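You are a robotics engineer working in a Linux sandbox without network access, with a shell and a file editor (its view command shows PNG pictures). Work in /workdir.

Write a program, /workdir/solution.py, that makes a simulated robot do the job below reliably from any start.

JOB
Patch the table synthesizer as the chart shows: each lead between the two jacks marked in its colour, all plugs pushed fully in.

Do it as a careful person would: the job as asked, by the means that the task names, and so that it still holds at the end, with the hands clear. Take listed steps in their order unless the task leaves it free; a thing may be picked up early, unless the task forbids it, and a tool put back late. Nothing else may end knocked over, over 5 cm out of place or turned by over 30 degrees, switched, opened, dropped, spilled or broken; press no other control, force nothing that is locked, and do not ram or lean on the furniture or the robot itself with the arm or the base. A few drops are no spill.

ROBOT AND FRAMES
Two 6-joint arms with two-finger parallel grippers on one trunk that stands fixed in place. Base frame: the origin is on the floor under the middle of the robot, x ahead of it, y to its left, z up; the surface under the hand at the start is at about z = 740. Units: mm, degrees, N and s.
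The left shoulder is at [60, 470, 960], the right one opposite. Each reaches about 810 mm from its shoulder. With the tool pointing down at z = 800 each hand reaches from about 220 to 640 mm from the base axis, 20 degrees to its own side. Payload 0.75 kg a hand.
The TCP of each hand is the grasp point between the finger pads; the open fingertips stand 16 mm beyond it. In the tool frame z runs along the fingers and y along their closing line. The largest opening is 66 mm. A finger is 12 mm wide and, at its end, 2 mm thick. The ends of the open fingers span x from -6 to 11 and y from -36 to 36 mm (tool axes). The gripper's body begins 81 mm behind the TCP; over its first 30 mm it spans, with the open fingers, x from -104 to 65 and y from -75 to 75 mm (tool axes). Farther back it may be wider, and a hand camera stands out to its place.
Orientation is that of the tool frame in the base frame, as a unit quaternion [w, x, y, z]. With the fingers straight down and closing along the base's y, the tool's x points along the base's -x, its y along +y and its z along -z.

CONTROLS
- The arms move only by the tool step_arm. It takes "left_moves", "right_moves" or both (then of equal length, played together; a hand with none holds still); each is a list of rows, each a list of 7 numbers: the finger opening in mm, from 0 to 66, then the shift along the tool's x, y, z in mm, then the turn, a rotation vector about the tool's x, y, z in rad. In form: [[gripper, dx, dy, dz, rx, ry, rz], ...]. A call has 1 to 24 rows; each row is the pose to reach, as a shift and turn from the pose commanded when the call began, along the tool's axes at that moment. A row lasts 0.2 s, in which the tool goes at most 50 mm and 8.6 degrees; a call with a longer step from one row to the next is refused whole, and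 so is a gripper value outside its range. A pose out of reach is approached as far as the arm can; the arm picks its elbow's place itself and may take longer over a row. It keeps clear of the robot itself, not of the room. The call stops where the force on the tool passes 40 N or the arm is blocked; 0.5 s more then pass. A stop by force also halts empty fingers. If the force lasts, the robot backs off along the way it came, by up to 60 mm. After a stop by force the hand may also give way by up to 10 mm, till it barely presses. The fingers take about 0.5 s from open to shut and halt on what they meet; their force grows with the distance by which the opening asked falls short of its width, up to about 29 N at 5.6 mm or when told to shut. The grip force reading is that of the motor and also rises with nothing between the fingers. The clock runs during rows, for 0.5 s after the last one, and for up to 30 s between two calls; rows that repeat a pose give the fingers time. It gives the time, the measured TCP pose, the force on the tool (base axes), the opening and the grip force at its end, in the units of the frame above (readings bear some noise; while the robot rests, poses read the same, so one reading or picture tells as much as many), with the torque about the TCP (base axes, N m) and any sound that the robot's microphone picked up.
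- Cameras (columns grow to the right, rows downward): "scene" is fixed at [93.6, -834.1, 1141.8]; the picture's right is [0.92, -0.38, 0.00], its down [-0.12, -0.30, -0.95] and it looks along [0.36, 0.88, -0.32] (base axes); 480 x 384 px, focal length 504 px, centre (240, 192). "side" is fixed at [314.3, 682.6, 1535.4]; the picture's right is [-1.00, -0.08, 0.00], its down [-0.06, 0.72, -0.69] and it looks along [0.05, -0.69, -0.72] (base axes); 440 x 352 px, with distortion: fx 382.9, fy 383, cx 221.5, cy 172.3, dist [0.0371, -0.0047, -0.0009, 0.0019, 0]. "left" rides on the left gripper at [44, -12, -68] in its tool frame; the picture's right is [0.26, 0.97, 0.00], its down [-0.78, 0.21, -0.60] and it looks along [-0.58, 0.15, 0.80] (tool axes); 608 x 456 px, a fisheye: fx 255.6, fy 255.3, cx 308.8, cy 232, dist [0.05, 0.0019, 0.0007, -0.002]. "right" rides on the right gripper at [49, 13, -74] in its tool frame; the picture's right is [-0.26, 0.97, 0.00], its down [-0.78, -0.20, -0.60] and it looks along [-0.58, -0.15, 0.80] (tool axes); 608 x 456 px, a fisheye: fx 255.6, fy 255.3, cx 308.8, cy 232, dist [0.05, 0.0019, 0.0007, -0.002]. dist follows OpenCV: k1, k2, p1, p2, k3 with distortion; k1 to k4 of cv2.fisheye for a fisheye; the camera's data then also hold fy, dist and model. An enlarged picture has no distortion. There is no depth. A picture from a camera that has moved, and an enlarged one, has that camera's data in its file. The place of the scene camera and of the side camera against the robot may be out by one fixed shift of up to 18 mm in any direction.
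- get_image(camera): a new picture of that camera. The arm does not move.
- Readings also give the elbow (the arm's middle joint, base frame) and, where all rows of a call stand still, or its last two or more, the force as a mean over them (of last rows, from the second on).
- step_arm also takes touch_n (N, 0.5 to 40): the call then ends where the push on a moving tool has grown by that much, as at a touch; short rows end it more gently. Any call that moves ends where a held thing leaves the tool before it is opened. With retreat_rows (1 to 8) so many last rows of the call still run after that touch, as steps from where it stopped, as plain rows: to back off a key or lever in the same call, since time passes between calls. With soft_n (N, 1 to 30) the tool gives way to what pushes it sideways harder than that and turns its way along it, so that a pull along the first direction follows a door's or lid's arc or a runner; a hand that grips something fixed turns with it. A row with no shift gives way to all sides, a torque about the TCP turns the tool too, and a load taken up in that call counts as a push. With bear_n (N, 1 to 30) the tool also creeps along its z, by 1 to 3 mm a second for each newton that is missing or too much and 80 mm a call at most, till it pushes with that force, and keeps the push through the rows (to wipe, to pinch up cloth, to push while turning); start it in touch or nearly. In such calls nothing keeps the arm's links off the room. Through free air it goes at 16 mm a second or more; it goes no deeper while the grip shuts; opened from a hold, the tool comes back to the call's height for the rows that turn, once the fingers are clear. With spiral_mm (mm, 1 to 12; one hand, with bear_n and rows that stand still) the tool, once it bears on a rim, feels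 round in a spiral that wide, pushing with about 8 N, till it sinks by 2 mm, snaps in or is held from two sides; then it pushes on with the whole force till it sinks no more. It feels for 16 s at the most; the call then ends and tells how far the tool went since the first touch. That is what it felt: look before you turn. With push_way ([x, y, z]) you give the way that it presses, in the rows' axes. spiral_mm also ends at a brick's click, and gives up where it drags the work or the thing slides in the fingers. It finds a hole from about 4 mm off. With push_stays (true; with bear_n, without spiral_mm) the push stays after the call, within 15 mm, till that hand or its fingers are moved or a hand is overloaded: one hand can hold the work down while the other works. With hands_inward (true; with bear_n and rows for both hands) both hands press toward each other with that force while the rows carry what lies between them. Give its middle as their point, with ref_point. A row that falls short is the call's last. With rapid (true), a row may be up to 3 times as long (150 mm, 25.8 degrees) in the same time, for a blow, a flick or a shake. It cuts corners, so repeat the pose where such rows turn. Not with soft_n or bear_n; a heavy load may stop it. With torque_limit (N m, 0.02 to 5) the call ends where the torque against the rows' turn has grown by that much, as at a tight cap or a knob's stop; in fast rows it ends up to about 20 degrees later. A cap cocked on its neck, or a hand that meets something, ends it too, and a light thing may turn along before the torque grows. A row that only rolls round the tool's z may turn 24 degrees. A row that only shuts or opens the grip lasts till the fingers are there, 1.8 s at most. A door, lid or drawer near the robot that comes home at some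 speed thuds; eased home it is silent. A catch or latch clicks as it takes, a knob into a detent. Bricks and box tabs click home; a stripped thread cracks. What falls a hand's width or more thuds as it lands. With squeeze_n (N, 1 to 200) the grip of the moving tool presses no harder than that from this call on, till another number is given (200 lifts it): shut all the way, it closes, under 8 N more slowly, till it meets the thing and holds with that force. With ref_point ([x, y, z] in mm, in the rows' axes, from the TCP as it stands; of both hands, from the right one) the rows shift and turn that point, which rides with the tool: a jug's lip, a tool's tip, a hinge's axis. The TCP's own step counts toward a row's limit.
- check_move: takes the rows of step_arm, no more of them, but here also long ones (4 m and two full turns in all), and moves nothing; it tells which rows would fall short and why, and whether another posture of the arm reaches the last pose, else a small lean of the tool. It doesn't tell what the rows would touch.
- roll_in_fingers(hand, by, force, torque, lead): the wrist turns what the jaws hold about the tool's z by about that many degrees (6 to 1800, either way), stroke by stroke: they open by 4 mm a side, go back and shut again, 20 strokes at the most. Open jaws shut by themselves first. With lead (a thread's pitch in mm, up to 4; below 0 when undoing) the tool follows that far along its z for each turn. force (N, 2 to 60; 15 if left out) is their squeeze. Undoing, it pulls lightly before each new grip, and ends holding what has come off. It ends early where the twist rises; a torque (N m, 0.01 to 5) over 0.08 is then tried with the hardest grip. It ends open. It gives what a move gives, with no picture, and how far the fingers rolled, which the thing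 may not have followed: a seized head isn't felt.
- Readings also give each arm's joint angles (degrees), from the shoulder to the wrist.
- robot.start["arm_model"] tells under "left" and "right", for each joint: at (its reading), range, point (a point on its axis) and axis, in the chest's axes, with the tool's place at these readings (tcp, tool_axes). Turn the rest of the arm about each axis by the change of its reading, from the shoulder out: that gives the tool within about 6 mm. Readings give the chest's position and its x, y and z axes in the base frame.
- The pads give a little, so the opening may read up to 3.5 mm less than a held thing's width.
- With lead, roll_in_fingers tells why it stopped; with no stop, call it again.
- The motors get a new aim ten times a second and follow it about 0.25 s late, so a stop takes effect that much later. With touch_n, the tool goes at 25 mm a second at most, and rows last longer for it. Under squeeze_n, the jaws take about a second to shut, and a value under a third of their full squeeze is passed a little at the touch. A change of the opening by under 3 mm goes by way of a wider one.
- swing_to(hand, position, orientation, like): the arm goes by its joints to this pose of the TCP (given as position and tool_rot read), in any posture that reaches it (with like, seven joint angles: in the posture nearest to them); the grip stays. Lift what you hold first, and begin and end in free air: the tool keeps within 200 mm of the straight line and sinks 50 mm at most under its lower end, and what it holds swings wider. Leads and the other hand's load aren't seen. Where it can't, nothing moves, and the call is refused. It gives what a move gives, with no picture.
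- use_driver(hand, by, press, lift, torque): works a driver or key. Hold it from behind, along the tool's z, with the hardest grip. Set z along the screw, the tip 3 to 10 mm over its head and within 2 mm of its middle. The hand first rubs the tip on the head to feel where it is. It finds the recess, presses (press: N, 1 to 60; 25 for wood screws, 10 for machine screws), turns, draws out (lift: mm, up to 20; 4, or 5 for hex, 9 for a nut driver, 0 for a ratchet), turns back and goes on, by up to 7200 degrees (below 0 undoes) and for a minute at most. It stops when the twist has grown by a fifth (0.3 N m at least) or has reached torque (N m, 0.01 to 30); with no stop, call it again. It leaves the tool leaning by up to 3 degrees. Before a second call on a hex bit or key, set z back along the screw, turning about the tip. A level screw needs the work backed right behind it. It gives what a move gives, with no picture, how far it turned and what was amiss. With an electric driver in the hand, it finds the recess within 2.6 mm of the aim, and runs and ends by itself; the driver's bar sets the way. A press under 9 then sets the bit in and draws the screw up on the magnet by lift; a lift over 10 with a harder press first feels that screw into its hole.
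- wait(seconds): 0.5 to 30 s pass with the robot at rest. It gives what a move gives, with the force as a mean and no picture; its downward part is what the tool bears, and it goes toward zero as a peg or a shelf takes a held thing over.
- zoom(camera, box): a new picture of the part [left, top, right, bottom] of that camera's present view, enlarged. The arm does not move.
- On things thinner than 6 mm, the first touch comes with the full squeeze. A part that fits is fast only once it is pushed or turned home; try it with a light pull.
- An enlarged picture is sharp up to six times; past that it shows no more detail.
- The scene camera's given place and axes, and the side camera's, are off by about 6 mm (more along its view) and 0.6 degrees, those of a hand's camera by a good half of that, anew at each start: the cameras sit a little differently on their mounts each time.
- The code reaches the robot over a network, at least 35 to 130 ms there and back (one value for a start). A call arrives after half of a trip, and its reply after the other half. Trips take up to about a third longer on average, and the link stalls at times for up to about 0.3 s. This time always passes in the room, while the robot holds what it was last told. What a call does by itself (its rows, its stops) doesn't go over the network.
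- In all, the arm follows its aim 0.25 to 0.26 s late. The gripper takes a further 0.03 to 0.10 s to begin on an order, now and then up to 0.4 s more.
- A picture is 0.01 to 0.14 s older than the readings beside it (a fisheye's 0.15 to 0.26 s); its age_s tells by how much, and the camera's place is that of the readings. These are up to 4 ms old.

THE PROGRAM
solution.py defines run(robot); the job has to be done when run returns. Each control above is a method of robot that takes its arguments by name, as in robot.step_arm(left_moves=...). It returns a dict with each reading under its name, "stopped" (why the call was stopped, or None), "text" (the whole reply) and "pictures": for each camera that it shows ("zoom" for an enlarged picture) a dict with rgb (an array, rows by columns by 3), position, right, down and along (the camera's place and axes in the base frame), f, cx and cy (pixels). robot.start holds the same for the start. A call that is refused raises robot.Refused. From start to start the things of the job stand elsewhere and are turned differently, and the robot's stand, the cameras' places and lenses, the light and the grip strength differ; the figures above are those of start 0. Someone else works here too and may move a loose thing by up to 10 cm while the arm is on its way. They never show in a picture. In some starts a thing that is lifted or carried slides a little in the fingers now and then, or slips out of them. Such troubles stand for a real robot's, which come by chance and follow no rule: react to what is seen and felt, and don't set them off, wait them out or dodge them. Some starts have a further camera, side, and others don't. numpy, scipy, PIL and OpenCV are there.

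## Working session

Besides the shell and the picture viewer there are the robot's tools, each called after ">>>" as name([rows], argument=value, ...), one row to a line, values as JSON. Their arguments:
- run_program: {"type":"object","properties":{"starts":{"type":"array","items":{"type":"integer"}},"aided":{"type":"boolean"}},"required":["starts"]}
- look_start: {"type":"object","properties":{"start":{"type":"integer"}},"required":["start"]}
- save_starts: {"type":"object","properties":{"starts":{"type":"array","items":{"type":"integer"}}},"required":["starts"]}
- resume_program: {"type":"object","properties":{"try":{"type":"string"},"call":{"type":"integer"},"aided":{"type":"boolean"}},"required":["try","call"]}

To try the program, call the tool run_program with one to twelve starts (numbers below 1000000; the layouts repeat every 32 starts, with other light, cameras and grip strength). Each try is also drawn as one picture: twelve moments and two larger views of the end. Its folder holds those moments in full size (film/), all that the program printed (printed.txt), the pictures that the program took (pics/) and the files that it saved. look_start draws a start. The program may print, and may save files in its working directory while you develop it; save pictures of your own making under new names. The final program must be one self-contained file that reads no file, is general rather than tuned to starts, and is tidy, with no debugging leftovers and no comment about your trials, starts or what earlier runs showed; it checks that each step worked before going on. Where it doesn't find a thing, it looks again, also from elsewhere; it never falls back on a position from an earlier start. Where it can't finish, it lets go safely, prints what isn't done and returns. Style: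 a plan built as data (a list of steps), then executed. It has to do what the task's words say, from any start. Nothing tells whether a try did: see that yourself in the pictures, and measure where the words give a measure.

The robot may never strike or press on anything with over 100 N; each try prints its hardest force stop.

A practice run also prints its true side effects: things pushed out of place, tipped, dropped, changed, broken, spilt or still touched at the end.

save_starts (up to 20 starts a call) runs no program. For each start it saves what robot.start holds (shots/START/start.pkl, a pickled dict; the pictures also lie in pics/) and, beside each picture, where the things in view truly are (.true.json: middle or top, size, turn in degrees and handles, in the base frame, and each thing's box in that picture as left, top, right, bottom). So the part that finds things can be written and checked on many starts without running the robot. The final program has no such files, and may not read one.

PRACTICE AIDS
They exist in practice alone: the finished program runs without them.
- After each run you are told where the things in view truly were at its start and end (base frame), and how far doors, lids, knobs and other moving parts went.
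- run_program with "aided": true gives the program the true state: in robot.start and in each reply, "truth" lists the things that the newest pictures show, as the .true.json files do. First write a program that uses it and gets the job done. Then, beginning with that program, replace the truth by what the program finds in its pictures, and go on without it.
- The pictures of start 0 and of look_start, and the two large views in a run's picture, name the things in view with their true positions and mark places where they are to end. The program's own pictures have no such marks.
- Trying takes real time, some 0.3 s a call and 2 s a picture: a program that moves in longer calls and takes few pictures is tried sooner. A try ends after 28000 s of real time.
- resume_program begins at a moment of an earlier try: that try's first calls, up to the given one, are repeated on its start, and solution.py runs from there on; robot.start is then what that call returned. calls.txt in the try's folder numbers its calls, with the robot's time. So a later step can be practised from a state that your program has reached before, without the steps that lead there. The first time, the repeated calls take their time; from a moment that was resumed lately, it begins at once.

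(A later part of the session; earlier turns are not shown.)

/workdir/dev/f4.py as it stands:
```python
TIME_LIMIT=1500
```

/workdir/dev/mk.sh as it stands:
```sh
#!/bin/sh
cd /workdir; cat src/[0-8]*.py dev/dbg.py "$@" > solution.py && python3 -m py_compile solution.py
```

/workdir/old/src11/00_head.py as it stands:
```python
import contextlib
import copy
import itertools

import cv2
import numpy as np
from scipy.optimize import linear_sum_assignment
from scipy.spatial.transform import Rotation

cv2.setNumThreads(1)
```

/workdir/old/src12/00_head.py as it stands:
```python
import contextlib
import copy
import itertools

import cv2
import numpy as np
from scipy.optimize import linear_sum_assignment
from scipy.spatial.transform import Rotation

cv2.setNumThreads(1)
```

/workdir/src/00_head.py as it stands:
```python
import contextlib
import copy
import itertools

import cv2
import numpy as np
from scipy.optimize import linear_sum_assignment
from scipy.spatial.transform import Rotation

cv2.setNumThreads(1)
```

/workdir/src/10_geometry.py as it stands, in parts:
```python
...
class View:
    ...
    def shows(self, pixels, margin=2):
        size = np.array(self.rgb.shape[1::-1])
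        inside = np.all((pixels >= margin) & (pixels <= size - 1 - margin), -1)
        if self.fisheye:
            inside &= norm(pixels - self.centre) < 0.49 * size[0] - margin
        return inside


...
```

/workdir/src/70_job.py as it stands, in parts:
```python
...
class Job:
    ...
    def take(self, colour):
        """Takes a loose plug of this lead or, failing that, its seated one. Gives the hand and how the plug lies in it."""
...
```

```bash
cd /workdir; python3 - <<'E'
s=open('src/00_head.py').read()
doc='''"""Patches the table synthesizer as its chart shows.

Each hand's camera measures its arm against the panel's jacks, surveys the leads and reads the chart. Every plug is
then picked up, turned pin down over the synthesizer's edge, eased into its jack and pushed till it snaps home. A plug
that has to change hands is stood loosely in a free jack for the other hand to take. Last, all plugs are inspected.

Unless said otherwise, places are in the panel's frame: mm from the middle of the jacks, x away from the robot, z up.
"""

'''
if not s.startswith('"""'): open('src/00_head.py','w').write(doc+s)
E
cat src/10_geometry.py src/12_search.py src/15_outline.py src/20_panel.py src/25_gripper.py
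```

```text
# ---------------------------------------------------------------- geometry

UP = np.array([0.0, 0.0, 1.0])


def unit(v):
    v = np.asarray(v, float)
    return v / (np.linalg.norm(v, axis=-1, keepdims=True) + 1e-12)


def norm(v):
    return np.linalg.norm(v, axis=-1)


def skew(v):
    """Cross-product matrices of one vector or of many."""
    v = np.asarray(v, float)
    m = np.zeros(v.shape + (3,))
    m[..., 2, 1], m[..., 0, 2], m[..., 1, 0] = v[..., 0], v[..., 1], v[..., 2]
    return m - np.swapaxes(m, -1, -2)


def turn(vector):
    """The rotation matrix of a rotation vector."""
    return cv2.Rodrigues(np.array(vector, float))[0]


def about_y(angle):
    c, s = np.cos(angle), np.sin(angle)
    return np.array([[c, 0, s], [0, 1, 0], [-s, 0, c]])


def about_z(angle):
    c, s = np.cos(angle), np.sin(angle)
    return np.array([[c, -s, 0], [s, c, 0], [0, 0, 1]])


def turn_vector(matrix):
    return Rotation.from_matrix(matrix).as_rotvec()


def angle_between(a, b):
    return np.degrees(np.arccos(np.clip(np.sum(unit(a) * unit(b), -1), -1, 1)))


def heading(degrees):
    return np.array([np.cos(np.radians(degrees)), np.sin(np.radians(degrees)), 0.0])


class Pose:
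    """A rigid placement: axes (as columns) and origin."""

    def __init__(self, axes=np.eye(3), origin=(0, 0, 0)):
        self.R = np.array(axes, float)
        self.p = np.array(origin, float)

    def __matmul__(self, other):
        return Pose(self.R @ other.R, self.R @ other.p + self.p)

    def __call__(self, points):
        return np.asarray(points, float) @ self.R.T + self.p

    def inverse(self):
        return Pose(self.R.T, -self.R.T @ self.p)

    def shifted(self, by):
        return Pose(self.R, self.p + by)

    def nudged(self, twist):
        """Shifted by twist[:3] and turned about its own origin by twist[3:]."""
        return Pose(turn(twist[3:]) @ self.R, self.p + twist[:3])

    def twist_to(self, other):
        return np.r_[other.p - self.p, turn_vector(other.R @ self.R.T)]


class View:
    """A picture, its lens and the pose of its camera."""

    def __init__(self, picture, pose=None):
        self.rgb = picture["rgb"]
        self.focal = np.array([picture["f"], picture.get("fy", picture["f"])])
        self.centre = np.array([picture["cx"], picture["cy"]]) - 0.5
        self.fisheye = picture.get("model") == "fisheye"
        self.dist = picture.get("dist", np.zeros(4))
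        axes = np.column_stack([picture["right"], picture["down"], picture["along"]])
        self.told = Pose(Rotation.from_matrix(axes).as_matrix(), picture["position"])
        self.pose = pose or self.told

    def _bend(self, t):
        k, t2 = self.dist, t * t
        if self.fisheye:
            return 1 + t2 * (k[0] + t2 * (k[1] + t2 * (k[2] + t2 * k[3])))
        return 1 + t2 * (k[0] + t2 * k[1])

    def project(self, points):
        d = (np.asarray(points, float) - self.pose.p) @ self.pose.R
        r = np.hypot(d[..., 0], d[..., 1]) + 1e-9
        t = np.minimum(np.arctan2(r, d[..., 2]), 1.5)
        if not self.fisheye:
            t = np.minimum(np.tan(t), 3)
        return self.centre + self.focal * d[..., :2] * (t * self._bend(t) / r)[..., None]

    def bearings(self, pixels):
        """Unit rays through these pixels, in the camera's axes."""
        n = (np.asarray(pixels, float) - self.centre) / self.focal
        t = r = norm(n)[..., None] + 1e-9
        for _ in range(6):
            t = r / self._bend(t)
        if not self.fisheye:
            t = np.arctan(t)
        return np.concatenate([n / r * np.sin(t), np.cos(t)], -1)

    def on_level(self, pixels, z):
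        """Where the rays through these pixels meet the level z."""
        rays = self.bearings(pixels) @ self.pose.R.T
        return self.pose.p + rays * (z - self.pose.p[2]) / np.minimum(rays[..., 2:], -1e-3)

    def shows(self, pixels, margin=2):
        size = np.array(self.rgb.shape[1::-1])
        inside = np.all((pixels >= margin) & (pixels <= size - 1 - margin), -1)
        if self.fisheye:
            inside &= norm(pixels - self.centre) < 0.49 * size[0] - margin
        return inside


def sample(image, pixels):
    """The image's values at any array of pixel positions."""
    pixels = np.asarray(pixels, np.float32)
    flat = pixels.reshape(-1, pixels.shape[-2] if pixels.ndim > 1 else 1, 2)
    out = cv2.remap(image, flat, None, cv2.INTER_LINEAR, borderMode=cv2.BORDER_REPLICATE)
    return out.reshape(pixels.shape[:-1] + image.shape[2:])


def level_grid(x_range, y_range, z, step):
    xs, ys = np.arange(*x_range, step), np.arange(*y_range, step)
    return np.stack(np.broadcast_arrays(xs[:, None], ys[None], float(z)), -1)


def peaks(score, floor, spacing):
    """Local maxima of a score map as (row, column) to a fraction of a cell, and their scores."""
    top = (score == cv2.dilate(score, np.ones((spacing, spacing)))) & (score > floor)
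    top[[0, -1]] = top[:, [0, -1]] = False
    r, c = np.nonzero(top)

    def vertex(before, after):
        return 0.5 * (after - before) / np.maximum(2 * score[r, c] - before - after, 1e-6)

    return np.column_stack([r + vertex(score[r - 1, c], score[r + 1, c]),
                            c + vertex(score[r, c - 1], score[r, c + 1])]), score[r, c]


def scatter(mean, spread, count):
    return mean + spread * np.random.default_rng(1).normal(size=(count, len(mean)))


def evolve(score, guesses, tolerances, brood):
    """Breeds guesses toward the best score(guesses, tolerance) as the tolerance shrinks."""
    rng = np.random.default_rng(0)
    for stage, tolerance in enumerate(tolerances):
        scores = score(guesses, tolerance)
        best = guesses[np.argsort(-scores)[:brood // (stage + 3)]]
        a, b, c = best[rng.integers(len(best), size=(3, brood))]
        guesses = np.r_[best, a + (b - c) * rng.uniform(0.1, 0.8, (brood, 1))]
    return best[:4].mean(0), scores.max()


def slopes_of(function, values, steps):
    """How the function's outputs change with each of the values."""
    base = function(values)
    return np.stack([(function(values + step) - base) / step.sum() for step in np.diag(steps)], -1)


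def contrast(field, pairs, tolerance):
    """How much higher the field is so many mm inside each outline than outside it. NaN is unseen.

    An outline is made of pairs of pixels: a point on it and one that lies 1 mm outside.
    """
    points, outward = pairs[..., 0, :], (pairs[..., 1, :] - pairs[..., 0, :]) * tolerance
    return np.nan_to_num(sample(field, points - outward) - sample(field, points + outward), nan=0.2).mean(-1)


def find_edges(field, pairs, reach):
    """How far outward of each point (in pixels) the field drops most, and by how much."""
    shape, pairs = pairs.shape[:-2], pairs.reshape(-1, 2, 2)
    outward = pairs[:, 1] - pairs[:, 0]
    step = np.maximum(0.5, norm(outward) * reach / 10)[:, None]
    places = np.arange(-15, 16)
    profile = sample(field, pairs[:, :1] + unit(outward)[:, None] * (step * places)[..., None])
    drop = np.nan_to_num(profile[:, :-6] + profile[:, 1:-5] + profile[:, 2:-4]
                         - profile[:, 4:-2] - profile[:, 5:-1] - profile[:, 6:]) / 3
    offsets, rows = step * places[3:-3], np.arange(len(pairs))
    nearness = np.exp(-0.7 * (offsets / (1 + reach * norm(outward)[:, None])) ** 2)
    best = 1 + np.argmax((drop * nearness)[:, 1:-1], 1)
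    before, top, after = drop[rows, best - 1], drop[rows, best], drop[rows, best + 1]
    vertex = np.clip(0.5 * (after - before) / np.maximum(2 * top - before - after, 1e-4), -1, 1)
    return (offsets[rows, best] + vertex * step[:, 0]).reshape(shape), top.reshape(shape)


def fit_outline(outline, field, starts, spread, reaches):
    """From each start, fits values so that outline(values) lies on the field's edges."""
    information, values = np.diag(1 / np.square(spread)), starts
    for reach in reaches:
        pairs = outline(values)
        outward = pairs[..., 1, :] - pairs[..., 0, :]
        offsets, drops = find_edges(field, pairs, reach)
        slopes = slopes_of(lambda v: np.sum(outline(v)[..., 0, :] * unit(outward), -1), values, np.multiply(spread, 1e-3))
        weights = np.clip(3 * drops - 0.4, 0, 1) / (0.5 + (norm(outward) * reach / 5) ** 2 + offsets ** 2)
        weighted = np.swapaxes(slopes * weights[..., None], -1, -2)
        pull = weighted @ offsets[..., None] + information @ (starts - values)[..., None]
        values = values + np.linalg.solve(information + weighted @ slopes, pull)[..., 0]
    return values


# ---------------------------------------------------------------- the synthesizer
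# All work is done in the panel's frame: the origin is the middle of the jack field on the
# panel's face, x points to the knobs, y to the left and z up.

COLUMNS, ROWS = 6, 4
JACKS = np.array([[(1.5 - row) * 32, (2.5 - column) * 56, 0.0]
                  for column in range(COLUMNS) for row in range(ROWS)])
KNOBS = JACKS[::ROWS] + [39, 0, 0]
LABELS = 117.0  # the x of the dark labels behind the knobs
TABLE, FRONT, BACK, FLANK = -55.5, -71.0, 124.0, 180.0
# The case and its two cheeks, each by two opposite corners.
CASE = np.array([[[FRONT, -FLANK, -999], [BACK, FLANK, 0]]]
                + [[[FRONT - 3.5, y, -999], [BACK + 3.5, y + 12, 3]] for y in (-FLANK, FLANK - 12)])


def ground_under(points):
    x, y = points[..., 0], points[..., 1]
    return np.where((x > FRONT) & (x < BACK) & (np.abs(y) < FLANK), 0, TABLE)


def outside(points, box):
    """How far each point lies outside a box given by two opposite corners."""
    beyond = np.maximum(box[0] - points, points - box[1])
    return norm(np.maximum(beyond, 0)) + np.minimum(beyond.max(-1), 0)


def ring_template(step, radii, shades, blur):
    n = int(radii[-1] / step)
    r = np.hypot(*np.mgrid[-4 * n - 1.5:4 * n + 2, -4 * n - 1.5:4 * n + 2]) * step / 4
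    fine = np.float32(np.r_[shades, shades[-1]][np.searchsorted(radii, r)])
    return cv2.GaussianBlur(cv2.resize(fine, None, fx=0.25, fy=0.25, interpolation=cv2.INTER_AREA), (0, 0), blur / step)


def find_rings(view, margin, step):
    """Bearings and match scores of all that looks like a jack's printed ring near the panel."""
    grid = level_grid((-57 - margin, 57 + margin), (-149 - margin, 149 + margin), 0, step)
    grey = cv2.cvtColor(view.rgb, cv2.COLOR_RGB2GRAY).astype(np.float32)
    pixels = view.project(grid)
    flat = sample(cv2.GaussianBlur(grey, (0, 0), 0.7), pixels)
    flat[::2, ::2] += 4  # keeps blank areas from matching by chance
    template = ring_template(step, (2, 3.9, 6.3, 8), (0.5, 0.7, 0, 1), 0.5)
    score = cv2.matchTemplate(flat, template, cv2.TM_CCOEFF_NORMED)
    cells, scores = peaks(score, 0.55, int(9 / step))
    points = grid[0, 0] + np.c_[(cells + len(template) // 2) * step, np.zeros(len(cells))]
    whole = view.shows(view.project(points[:, None] + [7 * heading(a) for a in range(0, 360, 60)])).all(1)
    return unit(view.pose.inverse()(points[whole])), scores[whole]


def bearing_model(camera, points):
    """Bearings of the points from the camera, and how they change as the camera is nudged."""
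    offsets = points - camera.p
    rays = unit(offsets)
    across = (np.eye(3) - rays[:, :, None] * rays[:, None]) / norm(offsets)[:, None, None]
    return rays @ camera.R, camera.R.T @ np.concatenate([-across, skew(rays)], 2)


def fit_camera(camera, guess, information, points, bearings, noise, rounds):
    """The camera pose that best explains the bearings, its covariance and its squared misfit."""
    for _ in range(rounds):
        expected, slopes = bearing_model(camera, points)
        misfit = (bearings - expected) / noise
        weights = 1 / (1 + norm(misfit) ** 2 / 9)
        rows = slopes.reshape(-1, 6) / noise
        weighted = rows.T * np.repeat(weights, 3)
        covariance = np.linalg.inv(information + weighted @ rows)
        camera = camera.nudged(covariance @ (weighted @ misfit.ravel() + information @ camera.twist_to(guess)))
    off = camera.twist_to(guess)
    misfit = norm(bearings - bearing_model(camera, points)[0]) / noise
    return camera, covariance, off @ information @ off + np.sum(np.minimum(misfit ** 2, 25))


def match_lattice(points, bearings, scores, guess, covariance, noise=0.004):
    """Pairs seen marks with lattice points, growing from single pairs outward.

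    Gives the best camera pose, its pairs (point, mark) and its lead over the next best reading.
    """
    information = np.linalg.inv(covariance)

    def gates(camera, spread):
        expected, slopes = bearing_model(camera, points)
        spreads = slopes @ spread @ np.swapaxes(slopes, 1, 2) + noise ** 2 * np.eye(3)
        offs = bearings[None] - expected[:, None]
        spreads = spreads + 0.01 * expected[:, :, None] * expected[:, None]
        return np.sum(offs @ np.linalg.inv(spreads) * offs, -1), np.log(np.linalg.det(spreads))

    first = gates(guess, covariance)[0]
    readings, tried = [(0.0, guess, [])], set()
    for mark in np.argsort(-scores * (first.min(0) < 20))[:3]:
        for point in np.nonzero(first[:, mark] < 20)[0]:
            if (point, mark) in tried:
                continue
            pairs, camera = [(point, mark)], guess
            while True:
                used, marks = np.transpose(pairs)
                camera, spread, misfit = fit_camera(camera, guess, information, points[used], bearings[marks],
                                                    noise * (4 if len(pairs) == 1 else 1), 4 if len(pairs) < 4 else 2)
                distance, size = gates(camera, spread)
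                distance[used] = distance[:, marks] = np.inf
                cost = np.where(distance < 16, distance + size[:, None] - 15 * scores, np.inf)
                if not np.isfinite(cost.min()):
                    break
                pairs.append(np.unravel_index(np.argmin(cost), cost.shape))
            tried.update(pairs)
            readings.append((np.sum(24 * scores[marks] - 8) - misfit, camera, pairs))
    readings.sort(key=lambda reading: -reading[0])
    worth, camera, pairs = readings[0]
    rivals = [other[0] for other in readings[1:] if len(set(other[2]) & set(pairs)) <= len(pairs) // 2]
    return camera, pairs, worth - max(rivals + [0])


def identify_jacks(view, covariance, jacks):
    """The camera's rough pose, those of these jacks that it sees, and their bearings; None where that is unclear."""
    view = copy.copy(view)
    doubt = np.sqrt(covariance[0, 0] + covariance[1, 1] + view.pose.p[2] ** 2 * (covariance[3, 3] + covariance[4, 4]))
    bearings, scores = find_rings(view, min(10 + 3 * doubt, 220), 0.8)
    needed = 1 if doubt < 4 else 3 if doubt < 30 else 6
    if len(scores) < needed:
        return None
    view.pose, pairs, lead = match_lattice(jacks if doubt < 30 else JACKS, bearings, scores, view.pose, covariance)
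    if len(pairs) < needed or lead < 5:
        return None
    bearings, scores = find_rings(view, 60, 0.5)
    spots = view.on_level(view.project(view.pose(bearings)), 0)[:, None]
    strays = (scores > 0.75) & (norm(spots - JACKS).min(1) > 4)
    neighbours = np.concatenate([JACKS + sign * (JACKS[0] - JACKS[jack]) for jack in (1, ROWS) for sign in (1, -1)])
    miscounted = np.any(norm(spots[strays] - neighbours) < 3)
    scores = scores * (norm(spots - jacks).min(1) < 2.5)
    good = scores > np.clip(np.sort(np.r_[0, 0, 0, 0, scores])[-4] - 0.01, 0, 0.7)
    if miscounted or good.sum() < max(min(needed, 2), strays.sum()):
        return None
    return view.pose, jacks[norm(spots - jacks).argmin(1)[good]], bearings[good]


# ---------------------------------------------------------------- the gripper's shape (tool axes)

GRIP = np.array([3.0, 0.0, 11.0])  # where the axis of a held plug passes between the pads
HINGE = np.array([8.3, 0.0, 11.0])  # the point about which a lightly held plug turns when its tail is pushed up
# The edges of a fingertip that the hand's camera sees; y counts from the pad outward.
FINGER_EDGES = np.array([[[12.8, 14.6, -9], [8.3, 2, 16]], [[8, 0, 16], [-1.55, 0, 16]],
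                         [[-1.55, 0, 16], [-10.8, 2.5, -9]]])
# A finger as tapered blocks, each given by its two end faces: z, the range of x, the range of y.
FINGER = [[(16, -1.55, 8.2, 0, 2), (-35, -20.5, 18, 5.1, 27.5)],
          [(-35, -21, 24, 5.1, 30), (-72, -31, 30, 6, 34)]]
# The rest of the hand as balls (x, y, z, radius): its rail, its bracket and its wrist.
HOUSING = np.array([(x, y, -91, 10) for x in (-22, 0, 22) for y in range(-68, 69, 17)]
                   + [(x, y, -100, 14) for x in (-50, -75, -98) for y in (-18, 18)] + [(0, 0, -150, 50), (0, 0, -220, 55)])


def corners(block):
    return np.array([(x, y, face[0]) for face in block for x in face[1:3] for y in face[3:]], float)


def finger_mask(view, tool, gap, sides=(1, -1)):
    """The pixels that the fingers cover."""
    mask = np.zeros(view.rgb.shape[:2], np.uint8)
    for side in sides:
        for block in FINGER:
            points = tool((corners(block) + [0, gap / 2, 0]) * [1, side, 1])
            pixels = view.project(np.linspace(points[:, None], points[None], 5).reshape(-1, 3))
            cv2.fillConvexPoly(mask, cv2.convexHull(np.int32(pixels)), 1)
    return cv2.dilate(mask, np.ones((3, 3)), iterations=int(view.focal[0] / 120)) > 0


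def hand_balls(gap, mount):
    """The whole hand as balls (x, y, z, radius); those of the fingers are mere points."""
    faces = np.r_[np.linspace(*FINGER[0], 8), np.linspace(*FINGER[1], 4)[1:]]
    fingers = [(x, side * (y + gap / 2), face[0], 0) for face in faces for x in np.linspace(*face[1:3], 3)
               for y in face[3:] for side in (1, -1)]
    return np.r_[fingers, HOUSING, [(*mount([0, 0, -7]), 16)]]
```

```bash
cd /workdir; cat src/30_plug.py src/32_held.py src/35_chart.py
```

```text
# ---------------------------------------------------------------- the plugs

# For each colour: the range of its hue in degrees, and the saturations at which it begins and is full.
PALETTE = {"red": (-8, 9, 0.15, 0.5), "orange": (16, 34, 0.35, 0.62), "yellow": (43, 75, 0.1, 0.4),
           "green": (105, 160, 0.12, 0.42), "blue": (200, 238, 0.2, 0.52), "purple": (255, 295, 0.1, 0.38),
           "pink": (305, 345, 0.05, 0.2)}
COLOURS = [*PALETTE, "black"]
PALE = ("yellow", "pink")  # these turn white in strong light
BODY, RADIUS, PIN, TAIL = 13.0, 6.0, 27.0, 23.0  # from the body's middle to its ends, side, tip and tail
SURE = 0.55  # the support from which a fit counts as a plug


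def alike(one, other):
    """Whether a plug of one colour could be taken for one of the other."""
    return "black" in (one, other) or (COLOURS.index(one) - COLOURS.index(other) + 1) % len(PALETTE) < 3


def colour_cast(rgb):
    """The gains of red, green and blue that tint the picture's greys warm or cool."""
    some = rgb[::4, ::4].reshape(-1, 3)
    some = np.float32(np.r_[some[(some.max(1) > 40) & (some.max(1) < 250)], np.ones((100, 3))])
    some /= some.mean(1, keepdims=True)
    greyness = some.min(1) / some.max(1) * (np.abs(some[:, 1] - 1) < 0.08)
    return np.median(some[greyness > np.clip(np.quantile(greyness, 0.9) - 0.2, 0.5, 0.7)], 0)


def exposure(rgb):
    """How near each channel is to the level at which this picture cuts it off, from 0 to 1."""
    return np.float32(rgb) / np.maximum(cv2.blur(rgb, (3, 3)).max((0, 1)), 220)


def balanced_hsv(rgb):
    """Hue, saturation and value without the picture's cast. An overexposed channel is brighter than it reads."""
    cast, glare = colour_cast(rgb), np.clip((exposure(rgb) - 0.94) / 0.045, 0, 1)
    neutral = cv2.GaussianBlur(rgb / cast / 255, (0, 0), 0.7)
    palest = neutral + glare * (neutral.max(2, keepdims=True) - neutral)
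    reddest = np.dstack([palest[..., 0] * max(cast[0], 1.06) ** glare[..., 0], neutral[..., 1:]])
    return cv2.cvtColor(reddest, cv2.COLOR_RGB2HSV)[..., 0], *cv2.split(cv2.cvtColor(palest, cv2.COLOR_RGB2HSV))[1:]


def square(pixels):
    return np.ones((int(pixels) // 2 * 2 + 3,) * 2)


def bleached(rgb, coloured, scale):
    """The overexposed strips, no wider than a plug, that run along these coloured pixels."""
    white = np.uint8(np.sum(cv2.GaussianBlur(exposure(rgb), (0, 0), 0.7) > 0.95, 2) > 1)
    strips = cv2.connectedComponents(cv2.morphologyEx(white, cv2.MORPH_TOPHAT, square(14 * scale)))[1]
    contact = np.bincount(strips.ravel(), cv2.dilate(np.uint8(coloured), square(2)).ravel())
    return (strips > 0) & (np.bincount(strips.ravel()) < 6 * scale * contact)[strips]


def colour_fields(view, hidden, colours=COLOURS, darkness=0.4):
    """For each colour, how much each pixel looks like a lead of it, from 0 to 1. NaN is unseen.

    A black lead is taken to be darker than its backdrop by at least the part `darkness`.
    """
    hue, saturation, value = balanced_hsv(view.rgb)
    chroma, scale, fields = saturation * value, view.focal[0] / (view.pose.p[2] - TABLE), {}
    for colour in colours:
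        if colour == "black":
            backdrop = np.where(hidden | (chroma > 0.2), np.median(value[~hidden]), value)
            backdrop = cv2.morphologyEx(backdrop, cv2.MORPH_OPEN, square(4 * scale))
            backdrop = cv2.morphologyEx(backdrop, cv2.MORPH_CLOSE, square(32 * scale))
            dark = np.maximum(1 - value / (backdrop + 1e-3), 0) * np.clip((0.05 + 0.25 * value - chroma) / 0.03, 0, 1) * ~hidden
            dark = cv2.morphologyEx(cv2.morphologyEx(dark, cv2.MORPH_OPEN, square(scale)), cv2.MORPH_CLOSE, square(4 * scale))
            darkest = cv2.dilate(cv2.blur(dark, square(4 * scale).shape), square(14 * scale))
            field = np.clip((dark / np.clip(darkest, darkness, 0.7) - 0.55) / 0.25, 0, 1)
        else:
            low, high, faint, full = PALETTE[colour]
            if colour == "pink":  # it is deeper and redder in the shade
                high = high + 6 * np.clip((saturation - 0.35) / 0.1, 0, 1) * (saturation < 0.62)
            off = np.abs((hue - (low + high) / 2 + 180) % 360 - 180) - (high - low) / 2
            field = np.clip(1 - off / 6, 0, 1) * np.clip((np.minimum(saturation, chroma / 0.12) - faint) / (full - faint), 0, 1)
            strongest = cv2.dilate(chroma * (field > 0.5), square(view.focal[0] / 60))
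            field = np.minimum(1.5 * field, 1) * np.clip(chroma / np.maximum(0.75 * strongest, 0.05), 0, 1)
            if colour in PALE:
                field = np.maximum(field, bleached(view.rgb, field > 0.3, scale))
            sheen = (exposure(view.rgb).max(2) > 0.88) & (off < 20) & (saturation > 0.03)
            field = np.where(sheen, cv2.morphologyEx(field, cv2.MORPH_CLOSE, square(9 * scale)), field)
        fields[colour] = np.where(hidden, np.float32("nan"), field)
    return fields


def dark_and_grey(view):
    """The pixels that could be those of a black plug, even against a dark backdrop."""
    _, saturation, value = balanced_hsv(view.rgb)
    return (value < 0.58 * np.percentile(value, 90)) & (saturation < 0.18)


def crossings(fields):
    """The pairs of colours (lower, upper) where one lead lies across another's plugs, and so cuts it in pieces."""
    shadows = cv2.dilate(np.uint8(np.any([fields[colour] > 0.5 for colour in PALETTE], 0)), np.ones((17, 17)))
    pieces = {}
    for colour, field in fields.items():
        labels = cv2.connectedComponents(cv2.erode(np.uint8(field > 0.8), np.ones((2, 2))))[1]
        areas = np.bincount(labels.ravel(), 1 - 1.3 * (colour == "black") * shadows.ravel())
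        pieces[colour] = labels * (areas[labels] > 60)
    halos = {colour: cv2.dilate(np.uint8(labels > 0), np.ones((9, 9))) for colour, labels in pieces.items()}
    ends = {colour: cv2.dilate(cv2.erode(np.uint8(labels > 0), np.ones((11, 11))), np.ones((99, 99))) * labels
            for colour, labels in pieces.items()}
    cuts = {(a, b): len(np.unique(pieces[a][halos[b] * pieces[a] > 0])) for a in fields for b in fields}
    return {(a, b) for a, b in cuts if cuts[a, b] > cuts[b, a] and np.any(ends[a] * halos[b])}


def turned_outline(view, middle, axis, sides, rims):
    """The outline of a turned part, as pairs of pixels: a point on it and one 1 mm outside.

    Sides are (place along the axis, radius); rims also tell which way they face and at what angles to sample.
    """
    middle, axis = middle[..., None, :], unit(axis)[..., None, :]
    sight = middle - view.pose.p
    side = unit(np.cross(axis, sight))
    across, forward = np.cross(side, axis), np.cross(unit(sight), side)
    along, radii = np.transpose(sides)[..., None]
    points = [middle + axis * along + side * radii * sign for sign in (1, -1)]
    normals = [side * sign + 0 * along for sign in (1, -1)]
    for place, radius, facing, degrees in rims:
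        cos, sin = np.cos(np.radians(degrees))[:, None], np.sin(np.radians(degrees))[:, None]
        slant = np.sum(unit(sight + axis * place) * axis, -1, keepdims=True)
        points.append(middle + axis * place + radius * (side * cos - across * sin * facing * np.sign(slant)))
        normals.append(unit(side * cos * np.abs(slant) + forward * sin * facing))
    points, normals = np.concatenate(points, -2), np.concatenate(normals, -2)
    return view.project(np.stack([points, points + normals], -2))


def coloured_outline(view, middle, axis):
    sides = [(a, RADIUS) for a in np.linspace(-11, 11, 7)] + [(-16, 3.6), (-19, 3.15), (-22, 2.75), (-26, 2), (-29, 2)]
    rims = [(BODY, RADIUS, 1, (20, 32, 45, 58, 122, 135, 148, 160)), (-12.3, RADIUS, -1, (20, 30, 40, 140, 150, 160))]
    return turned_outline(view, middle, axis, sides, rims)


def fine_outline(view, middle, axis):
    """The outline of a plug so near that its pin and the steps of its body show."""
    sides = ([(a, 1.75) for a in np.linspace(17, 24.5, 7)] + [(26, 1.3)] + [(a, RADIUS) for a in np.linspace(-11, 12, 10)]
             + [(a, 5.82 + 0.14 * a) for a in np.linspace(-22, -16, 5)])
    rims = [(PIN, 0.9, 1, (50, 75, 105, 130)), (BODY, RADIUS, 1, (20, 30, 40, 50, 60, 120, 130, 140, 150, 160)),
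            (-12.3, RADIUS, -1, (15, 25, 35, 45, 135, 145, 155, 165)), (-TAIL, 2.6, -1, (25, 155))]
    return turned_outline(view, middle, axis, sides, rims)


class Plug:
    """A plug's place: the middle of its body and the direction of its pin."""

    def __init__(self, middle, axis, support=0.0):
        self.middle, self.axis, self.support = np.array(middle, float), unit(axis), support

    def at(self, along):
        return self.middle + np.multiply.outer(along, self.axis)


def standing_in(view, field, jack, heights):
    """How well the field shows a plug standing in this jack, for each of these heights above home."""
    middles = JACKS[jack] + np.outer(heights + BODY, UP)
    return contrast(np.nan_to_num(field), coloured_outline(view, middles, 0 * middles - UP), 0.5)


def height_of(middles, axes):
    """How far the lowest points of plugs lie above the table or the panel."""
    ends = middles[..., None, :] + np.array([[-BODY], [BODY], [PIN]]) * axes[..., None, :]
    radii = np.array([RADIUS, RADIUS, 1]) * np.hypot(axes[..., :1], axes[..., 1:2])
    return np.min(ends[..., 2] - radii - ground_under(ends), -1)


def unrest(middles, axes):
    """How unlikely it is that plugs rest like this: sunk in, afloat or with the pin raised."""
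    return 0.06 * np.tanh(np.abs(height_of(middles, axes)) / 20) + 0.2 * np.maximum(axes[..., 2], 0) ** 2


def plug_of(values):
    """The middle and the axis of plugs given as x, y, z, bearing and dip."""
    bearing, dip = values[..., 3], values[..., 4]
    return values[..., :3], np.stack([np.cos(bearing) * np.cos(dip), np.sin(bearing) * np.cos(dip), -np.sin(dip)], -1)


def spot_plugs(view, field, plausible):
    """The thick spots of the field at plausible places, the likeliest first: score, place and guesses at a plug."""
    thickness = cv2.distanceTransform(np.uint8(np.nan_to_num(field) > 0.5), cv2.DIST_L2, 5)
    cells, radii = peaks(cv2.GaussianBlur(thickness, (0, 0), 1), 1.8, 7)
    spots = view.on_level(cells[:, ::-1], RADIUS)
    spots = np.where(ground_under(spots)[:, None] < 0, view.on_level(cells[:, ::-1], TABLE + RADIUS), spots)
    sizes = (radii + 0.5) * norm(spots - view.pose.p) / view.focal[0]
    dips, bearings, along = np.meshgrid((0, 0.4, 0.8, 1.2), np.arange(24) * np.pi / 12, (-7, 0, 7), indexing="ij")
    found = []
    for index in np.argsort(np.abs(sizes - 6.5)):
        spot, sight = spots[index], spots[index] - view.pose.p
        if not (3.8 < sizes[index] < 15 and plausible(spot)) or any(norm(spot - other[1]) < 8 for other in found):
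            continue
        guesses = np.stack(np.broadcast_arrays(*spot, bearings, dips), -1)
        guesses[..., :3] += along[..., None] * plug_of(guesses)[1] + 18 * dips[..., None] * sight / sight[2]
        guesses = guesses.reshape(4, 72, 5)
        scores = contrast(field, coloured_outline(view, *plug_of(guesses)), 2.5)
        ahead = np.cos(guesses[..., 3] - guesses[0, np.argmax(scores.max(0)), 3]) > 0
        best = [guesses[range(4), np.argmax(scores + 9 * half, 1)] for half in (ahead, ~ahead)]
        found.append((scores.max(), spot, np.concatenate(best)))
        if len(found) == 25:
            break
    return sorted((find for find in found if find[0] > 0.38), key=lambda find: -find[0])


def extent_at(view, field, spot):
    """How many mm the patch of the field that covers this spot measures across."""
    _, labels, boxes, _ = cv2.connectedComponentsWithStats(np.uint8(field > 0.5))
    column, row = np.int32(view.project(spot))
    return norm(boxes[labels[row, column], 2:4]) * norm(spot - view.pose.p) / view.focal[0]


def is_printed(view, plug):
    """Whether what seems a black plug is a jack's ring, which looks like one seen end-on, or a label."""
    ends = view.on_level(view.project(plug.at([-BODY, BODY])), 0)
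    return abs(plug.axis @ unit(plug.middle - view.pose.p)) > 0.98 or np.all(np.abs(ends - [LABELS, 0, 0]) < [5, FLANK, 1])


def find_plugs(view, field, plausible, black):
    """The loose plugs that the field of an enlarged picture shows, the surest first."""
    def outline(values):
        return coloured_outline(view, *plug_of(values))

    starts = [guesses for _, _, guesses in spot_plugs(view, field, plausible)[:5]]
    if not starts:
        return []
    values = fit_outline(outline, field, np.concatenate(starts), [20, 20, 20, 0.4, 0.25], (5, 4, 3, 2, 1.5, 1, 0.7, 0.5))
    supports = contrast(field, outline(values), 0.35) - unrest(*plug_of(values))
    plugs = []
    for index in np.argsort(-supports):
        middle, axis = plug_of(values[index])
        sight, height = middle - view.pose.p, height_of(middle, axis)
        if norm(sight) > 170 and abs(height) < 0.06 * -sight[2]:  # from afar the ground tells the distance better
            middle = middle - sight * height / sight[2]
        apart = [norm(np.cross(other.at([-8, 0, 8]) - middle, unit(sight))).min() > 8 for other in plugs]
        plug = Plug(middle, axis, min(supports[index] + 0.12 * black, 1))  # shadows blur a black plug's outline
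        if supports[index] > 0.4 and all(apart) and plausible(middle) and not (black and is_printed(view, plug)):
            plugs.append(plug)
    return plugs


def sharpness(view, pairs, tolerance, faint=0.1):
    """How clearly the picture has an edge within so many mm of each outline, from 0 to 1. A faint one counts half."""
    points, outward = pairs[..., 0, :], (pairs[..., 1, :] - pairs[..., 0, :]) * tolerance
    image = cv2.GaussianBlur(np.sqrt(np.float32(view.rgb) / 255), (0, 0), 0.7 * np.median(norm(outward[0])))
    change = norm(sample(image, points + outward) - sample(image, points - outward))
    return np.mean(change / (change + faint), -1)


def plug_by_edges(view, field, expected, seen):
    """The loose plug, near one of these two, that suits the picture's edges best; None unless the field fills it."""
    def score(values, tolerance):
        sunk = np.maximum(TABLE + RADIUS - 1.5 - values[:, 2], 0)
        return sharpness(view, fine_outline(view, *plug_of(values)), tolerance, 0.05) - unrest(*plug_of(values)) - 0.03 * sunk

    def refined(guess):
        mean = [*guess.middle, np.arctan2(guess.axis[1], guess.axis[0]), -np.arcsin(guess.axis[2])]
        return evolve(score, scatter(mean, np.array([3, 3, 5, 0.15, 0.3]), 1500), np.geomspace(1.2, 0.15, 13), 400)

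    tail, head = view.on_level(view.project(seen.at([-BODY, BODY])), ground_under(seen.middle) + RADIUS)
    lying = [Plug((head + tail) / 2, axis) for axis in (head - tail, tail - head)]
    values, support = max(map(refined, [expected, seen, *lying]), key=lambda fit: fit[1])
    plug = Plug(*plug_of(values), support)
    inside = sample(field, view.project(plug.at(np.linspace(-10, 10, 60)) + scatter(np.zeros(3), 2.5, 60)))
    return plug if np.nan_to_num(inside, nan=0.5).mean() > 0.5 else None


def slant_of(held):
    return np.degrees(np.arctan2(held.axis[0], held.axis[2]))


def find_held_plug(view, mount, expected, doubt):
    """The plug between the fingers, in tool axes, if it lies within about `doubt` degrees of the one expected."""
    view = copy.copy(view)
    view.pose = mount
    slant = np.radians(slant_of(expected))
    off, _, along = (expected.middle - HINGE) @ about_y(slant)
    mean = np.array([along, off, 0, slant, 0])
    spread = np.array([min(0.3 * doubt, 5), min(0.2 * doubt, 2), 0.4, np.radians(doubt), 0.02])

    def unpack(values):
        along, off, aside, angle, wobble = np.moveaxis(values, -1, 0)
        sin, cos = np.sin(angle), np.cos(angle)
        middle = HINGE + np.stack([along * sin + off * cos, aside, along * cos - off * sin], -1)
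        return middle, np.stack([sin, wobble, cos], -1)

    def score(guesses, tolerance):
        oddness = norm((guesses - mean) / spread) ** 2
        return sharpness(view, fine_outline(view, *unpack(guesses)), tolerance) - 0.002 * oddness

    values, support = evolve(score, scatter(mean, spread, 3000), np.geomspace(0.6, 0.1, 11), 500)
    return Plug(*unpack(values), support)


# ---------------------------------------------------------------- the chart
# It is an enlarged drawing of the panel and leans on a stand behind the synthesizer.

CHART_MARKS = 1.16 * np.r_[JACKS, KNOBS]
CHART_STAND = Pose(turn([0, -np.pi / 3, 0]), [315, 0, 51])
CHART_BOX = np.array([[-125, -220, -120], [170, 220, 4]])
# Each ink's red, green and blue as parts of the paper's.
INKS = {"red": (0.85, 0.27, 0.26), "orange": (1.1, 0.59, 0.2), "yellow": (1.06, 0.92, 0.16), "green": (0.26, 0.7, 0.37),
        "blue": (0.24, 0.42, 0.88), "purple": (0.54, 0.33, 0.8), "pink": (1.08, 0.68, 0.9), "black": (0.23, 0.22, 0.24)}


def find_discs(view, stand):
    """Bearings and roundness of all marks that would be round on a chart standing about there."""
    grid = stand(level_grid((-220, 220), (-360, 360), 0, 1))
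    ink = cv2.GaussianBlur(sample(view.rgb.min(2), view.project(grid)), (0, 0), 0.6)
    paper = cv2.dilate(ink, np.ones((27, 27)))
    discs = np.zeros((0, 3))
    for level in (0.6, 0.75):
        for outline in cv2.findContours(np.uint8(ink < level * paper), cv2.RETR_LIST, cv2.CHAIN_APPROX_NONE)[0]:
            area = -cv2.contourArea(outline, True)
            middle, reach = cv2.minEnclosingCircle(outline)
            if max(80, 0.65 * np.pi * reach ** 2) < area < 500 and np.all(norm(discs[:, :2] - middle) > 9):
                discs = np.r_[discs, [[*outline[:, 0].mean(0), area / (np.pi * reach ** 2)]]]
    return unit(view.pose.inverse()(stand((discs - [360, 220, 0])[:, [1, 0, 2]] * [1, 1, 0]))), discs[:, 2]


def locate_chart(view, stand):
    """The pose of the chart if it is found near this one."""
    bearings, roundness = find_discs(view, stand)
    if len(bearings) < 12:
        return None
    guess = stand.inverse() @ view.pose
    spread = np.array([60, 80, 4, 0.01, 0.03, 0.25])
    slopes = spread * slopes_of(lambda twist: guess.twist_to(stand.nudged(twist).inverse() @ view.pose),
                                np.zeros(6), spread * 1e-3)
    camera, pairs, lead = match_lattice(CHART_MARKS, bearings, roundness, guess,
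                                        slopes @ slopes.T + np.diag(np.repeat([25, 0.04], 3) ** 2))
    return view.pose @ camera.inverse() if len(pairs) >= 14 and lead > 10 else None


def ink_misfits(view, chart, hidden):
    """For each jack, how unlike each colour its mark is, and last how unlike an empty ring. NaN is unseen."""
    def shades(radius):
        circle = np.array([radius * heading(a) for a in range(0, 360, 20)])
        return np.median(sample(view.rgb, view.project(chart(CHART_MARKS[:len(JACKS), None] + circle))), 1) / 255

    middle, paper = shades(3), np.maximum(shades(11), shades(13))
    rim = np.min([shades(radius).mean(1) for radius in (5, 6, 7)], 0)
    glare = np.where(paper.min(1, keepdims=True) > 0.96, np.linspace(1, 2.6, 12), np.linspace(0.9, 1.25, 12))
    expected = np.minimum(paper[:, None, None] * glare[:, None, :, None] * np.array(list(INKS.values()))[:, None], 1)
    ringed = np.clip(1.5 * (middle.mean(1) - rim) / paper.mean(1) - 0.06, 0, 0.3)
    misfits = np.c_[norm(expected - middle[:, None, None]).min(2) / paper.mean(1, keepdims=True) + ringed[:, None], 0.6 - 2 * ringed]
    pixels = view.project(chart(CHART_MARKS[:len(JACKS)]))
    return np.where((view.shows(pixels, 10) & (sample(np.uint8(hidden), pixels) == 0))[:, None], misfits, np.nan)


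def patches_from(misfits):
    """The two jacks of each colour that suit these misfits best; None unless the reading is clear."""
    kinds = np.minimum(np.arange(len(JACKS)) // 2, len(INKS))
    jacks, slots = linear_sum_assignment(misfits[:, kinds])
    if np.any(misfits[jacks, kinds[slots]] > np.minimum(misfits.min(1) + 0.05, 0.4)):
        return None
    return {colour: tuple(jacks[kinds[slots] == kind]) for kind, colour in enumerate(INKS)}
```

```bash
cd /workdir; python3 - <<'E'
s=open('src/00_head.py').read()
s=s.replace("\nUnless said otherwise, places are in the panel's frame: mm from the middle of the jacks, x away from the robot, z up.\n","")
open('src/00_head.py','w').write(s)
E
head -12 src/00_head.py; echo "TIME_LIMIT=1800" > dev/f4.py; sh dev/mk.sh dev/f4.py; cp -r src old/src13; cd dev; timeout 500 python3 t_mock.py "[(450,0,795,0),(435,111,796,.1)]" 2>&1 | tail -8; cd ..
```

```text
"""Patches the table synthesizer as its chart shows.

Each hand's camera measures its arm against the panel's jacks, surveys the leads and reads the chart. Every plug is
then picked up, turned pin down over the synthesizer's edge, eased into its jack and pushed till it snaps home. A plug
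that has to change hands is stood loosely in a free jack for the other hand to take. Last, all plugs are inspected.
"""

import contextlib
import copy
import itertools

import cv2
593 All leads are patched.
(450, 0, 795, 0) 910 s 8r12(0) 5r30(0) 0l-6(0) 1l-6(0) 12l-6(0) 5l-18(0) 3l-12(0) 9r12(0) 6r18(0) 11l-18(0) 16l-30(2) 17r12(0) 7r12(0) 15l-18(0) 20r6(0) 19r12(0) 21r6(0) 15r12(0)
1246 All leads are patched.
(435, 111, 796, 0.1) 1003 s 19r12(0) 0l6(0) 8l-12(0) 1l12(0) 12l-6(0) 5l0(0) 3l-6(0) 19r12(0) 6l-6(0) 9l0(0) 11l-18(0) 16l6(0) 17r12(0) 15r12(0) 7l0(0) 15l-18(0) 20r12(0) 19r12(0) 21r12(0) 15r12(0)
```

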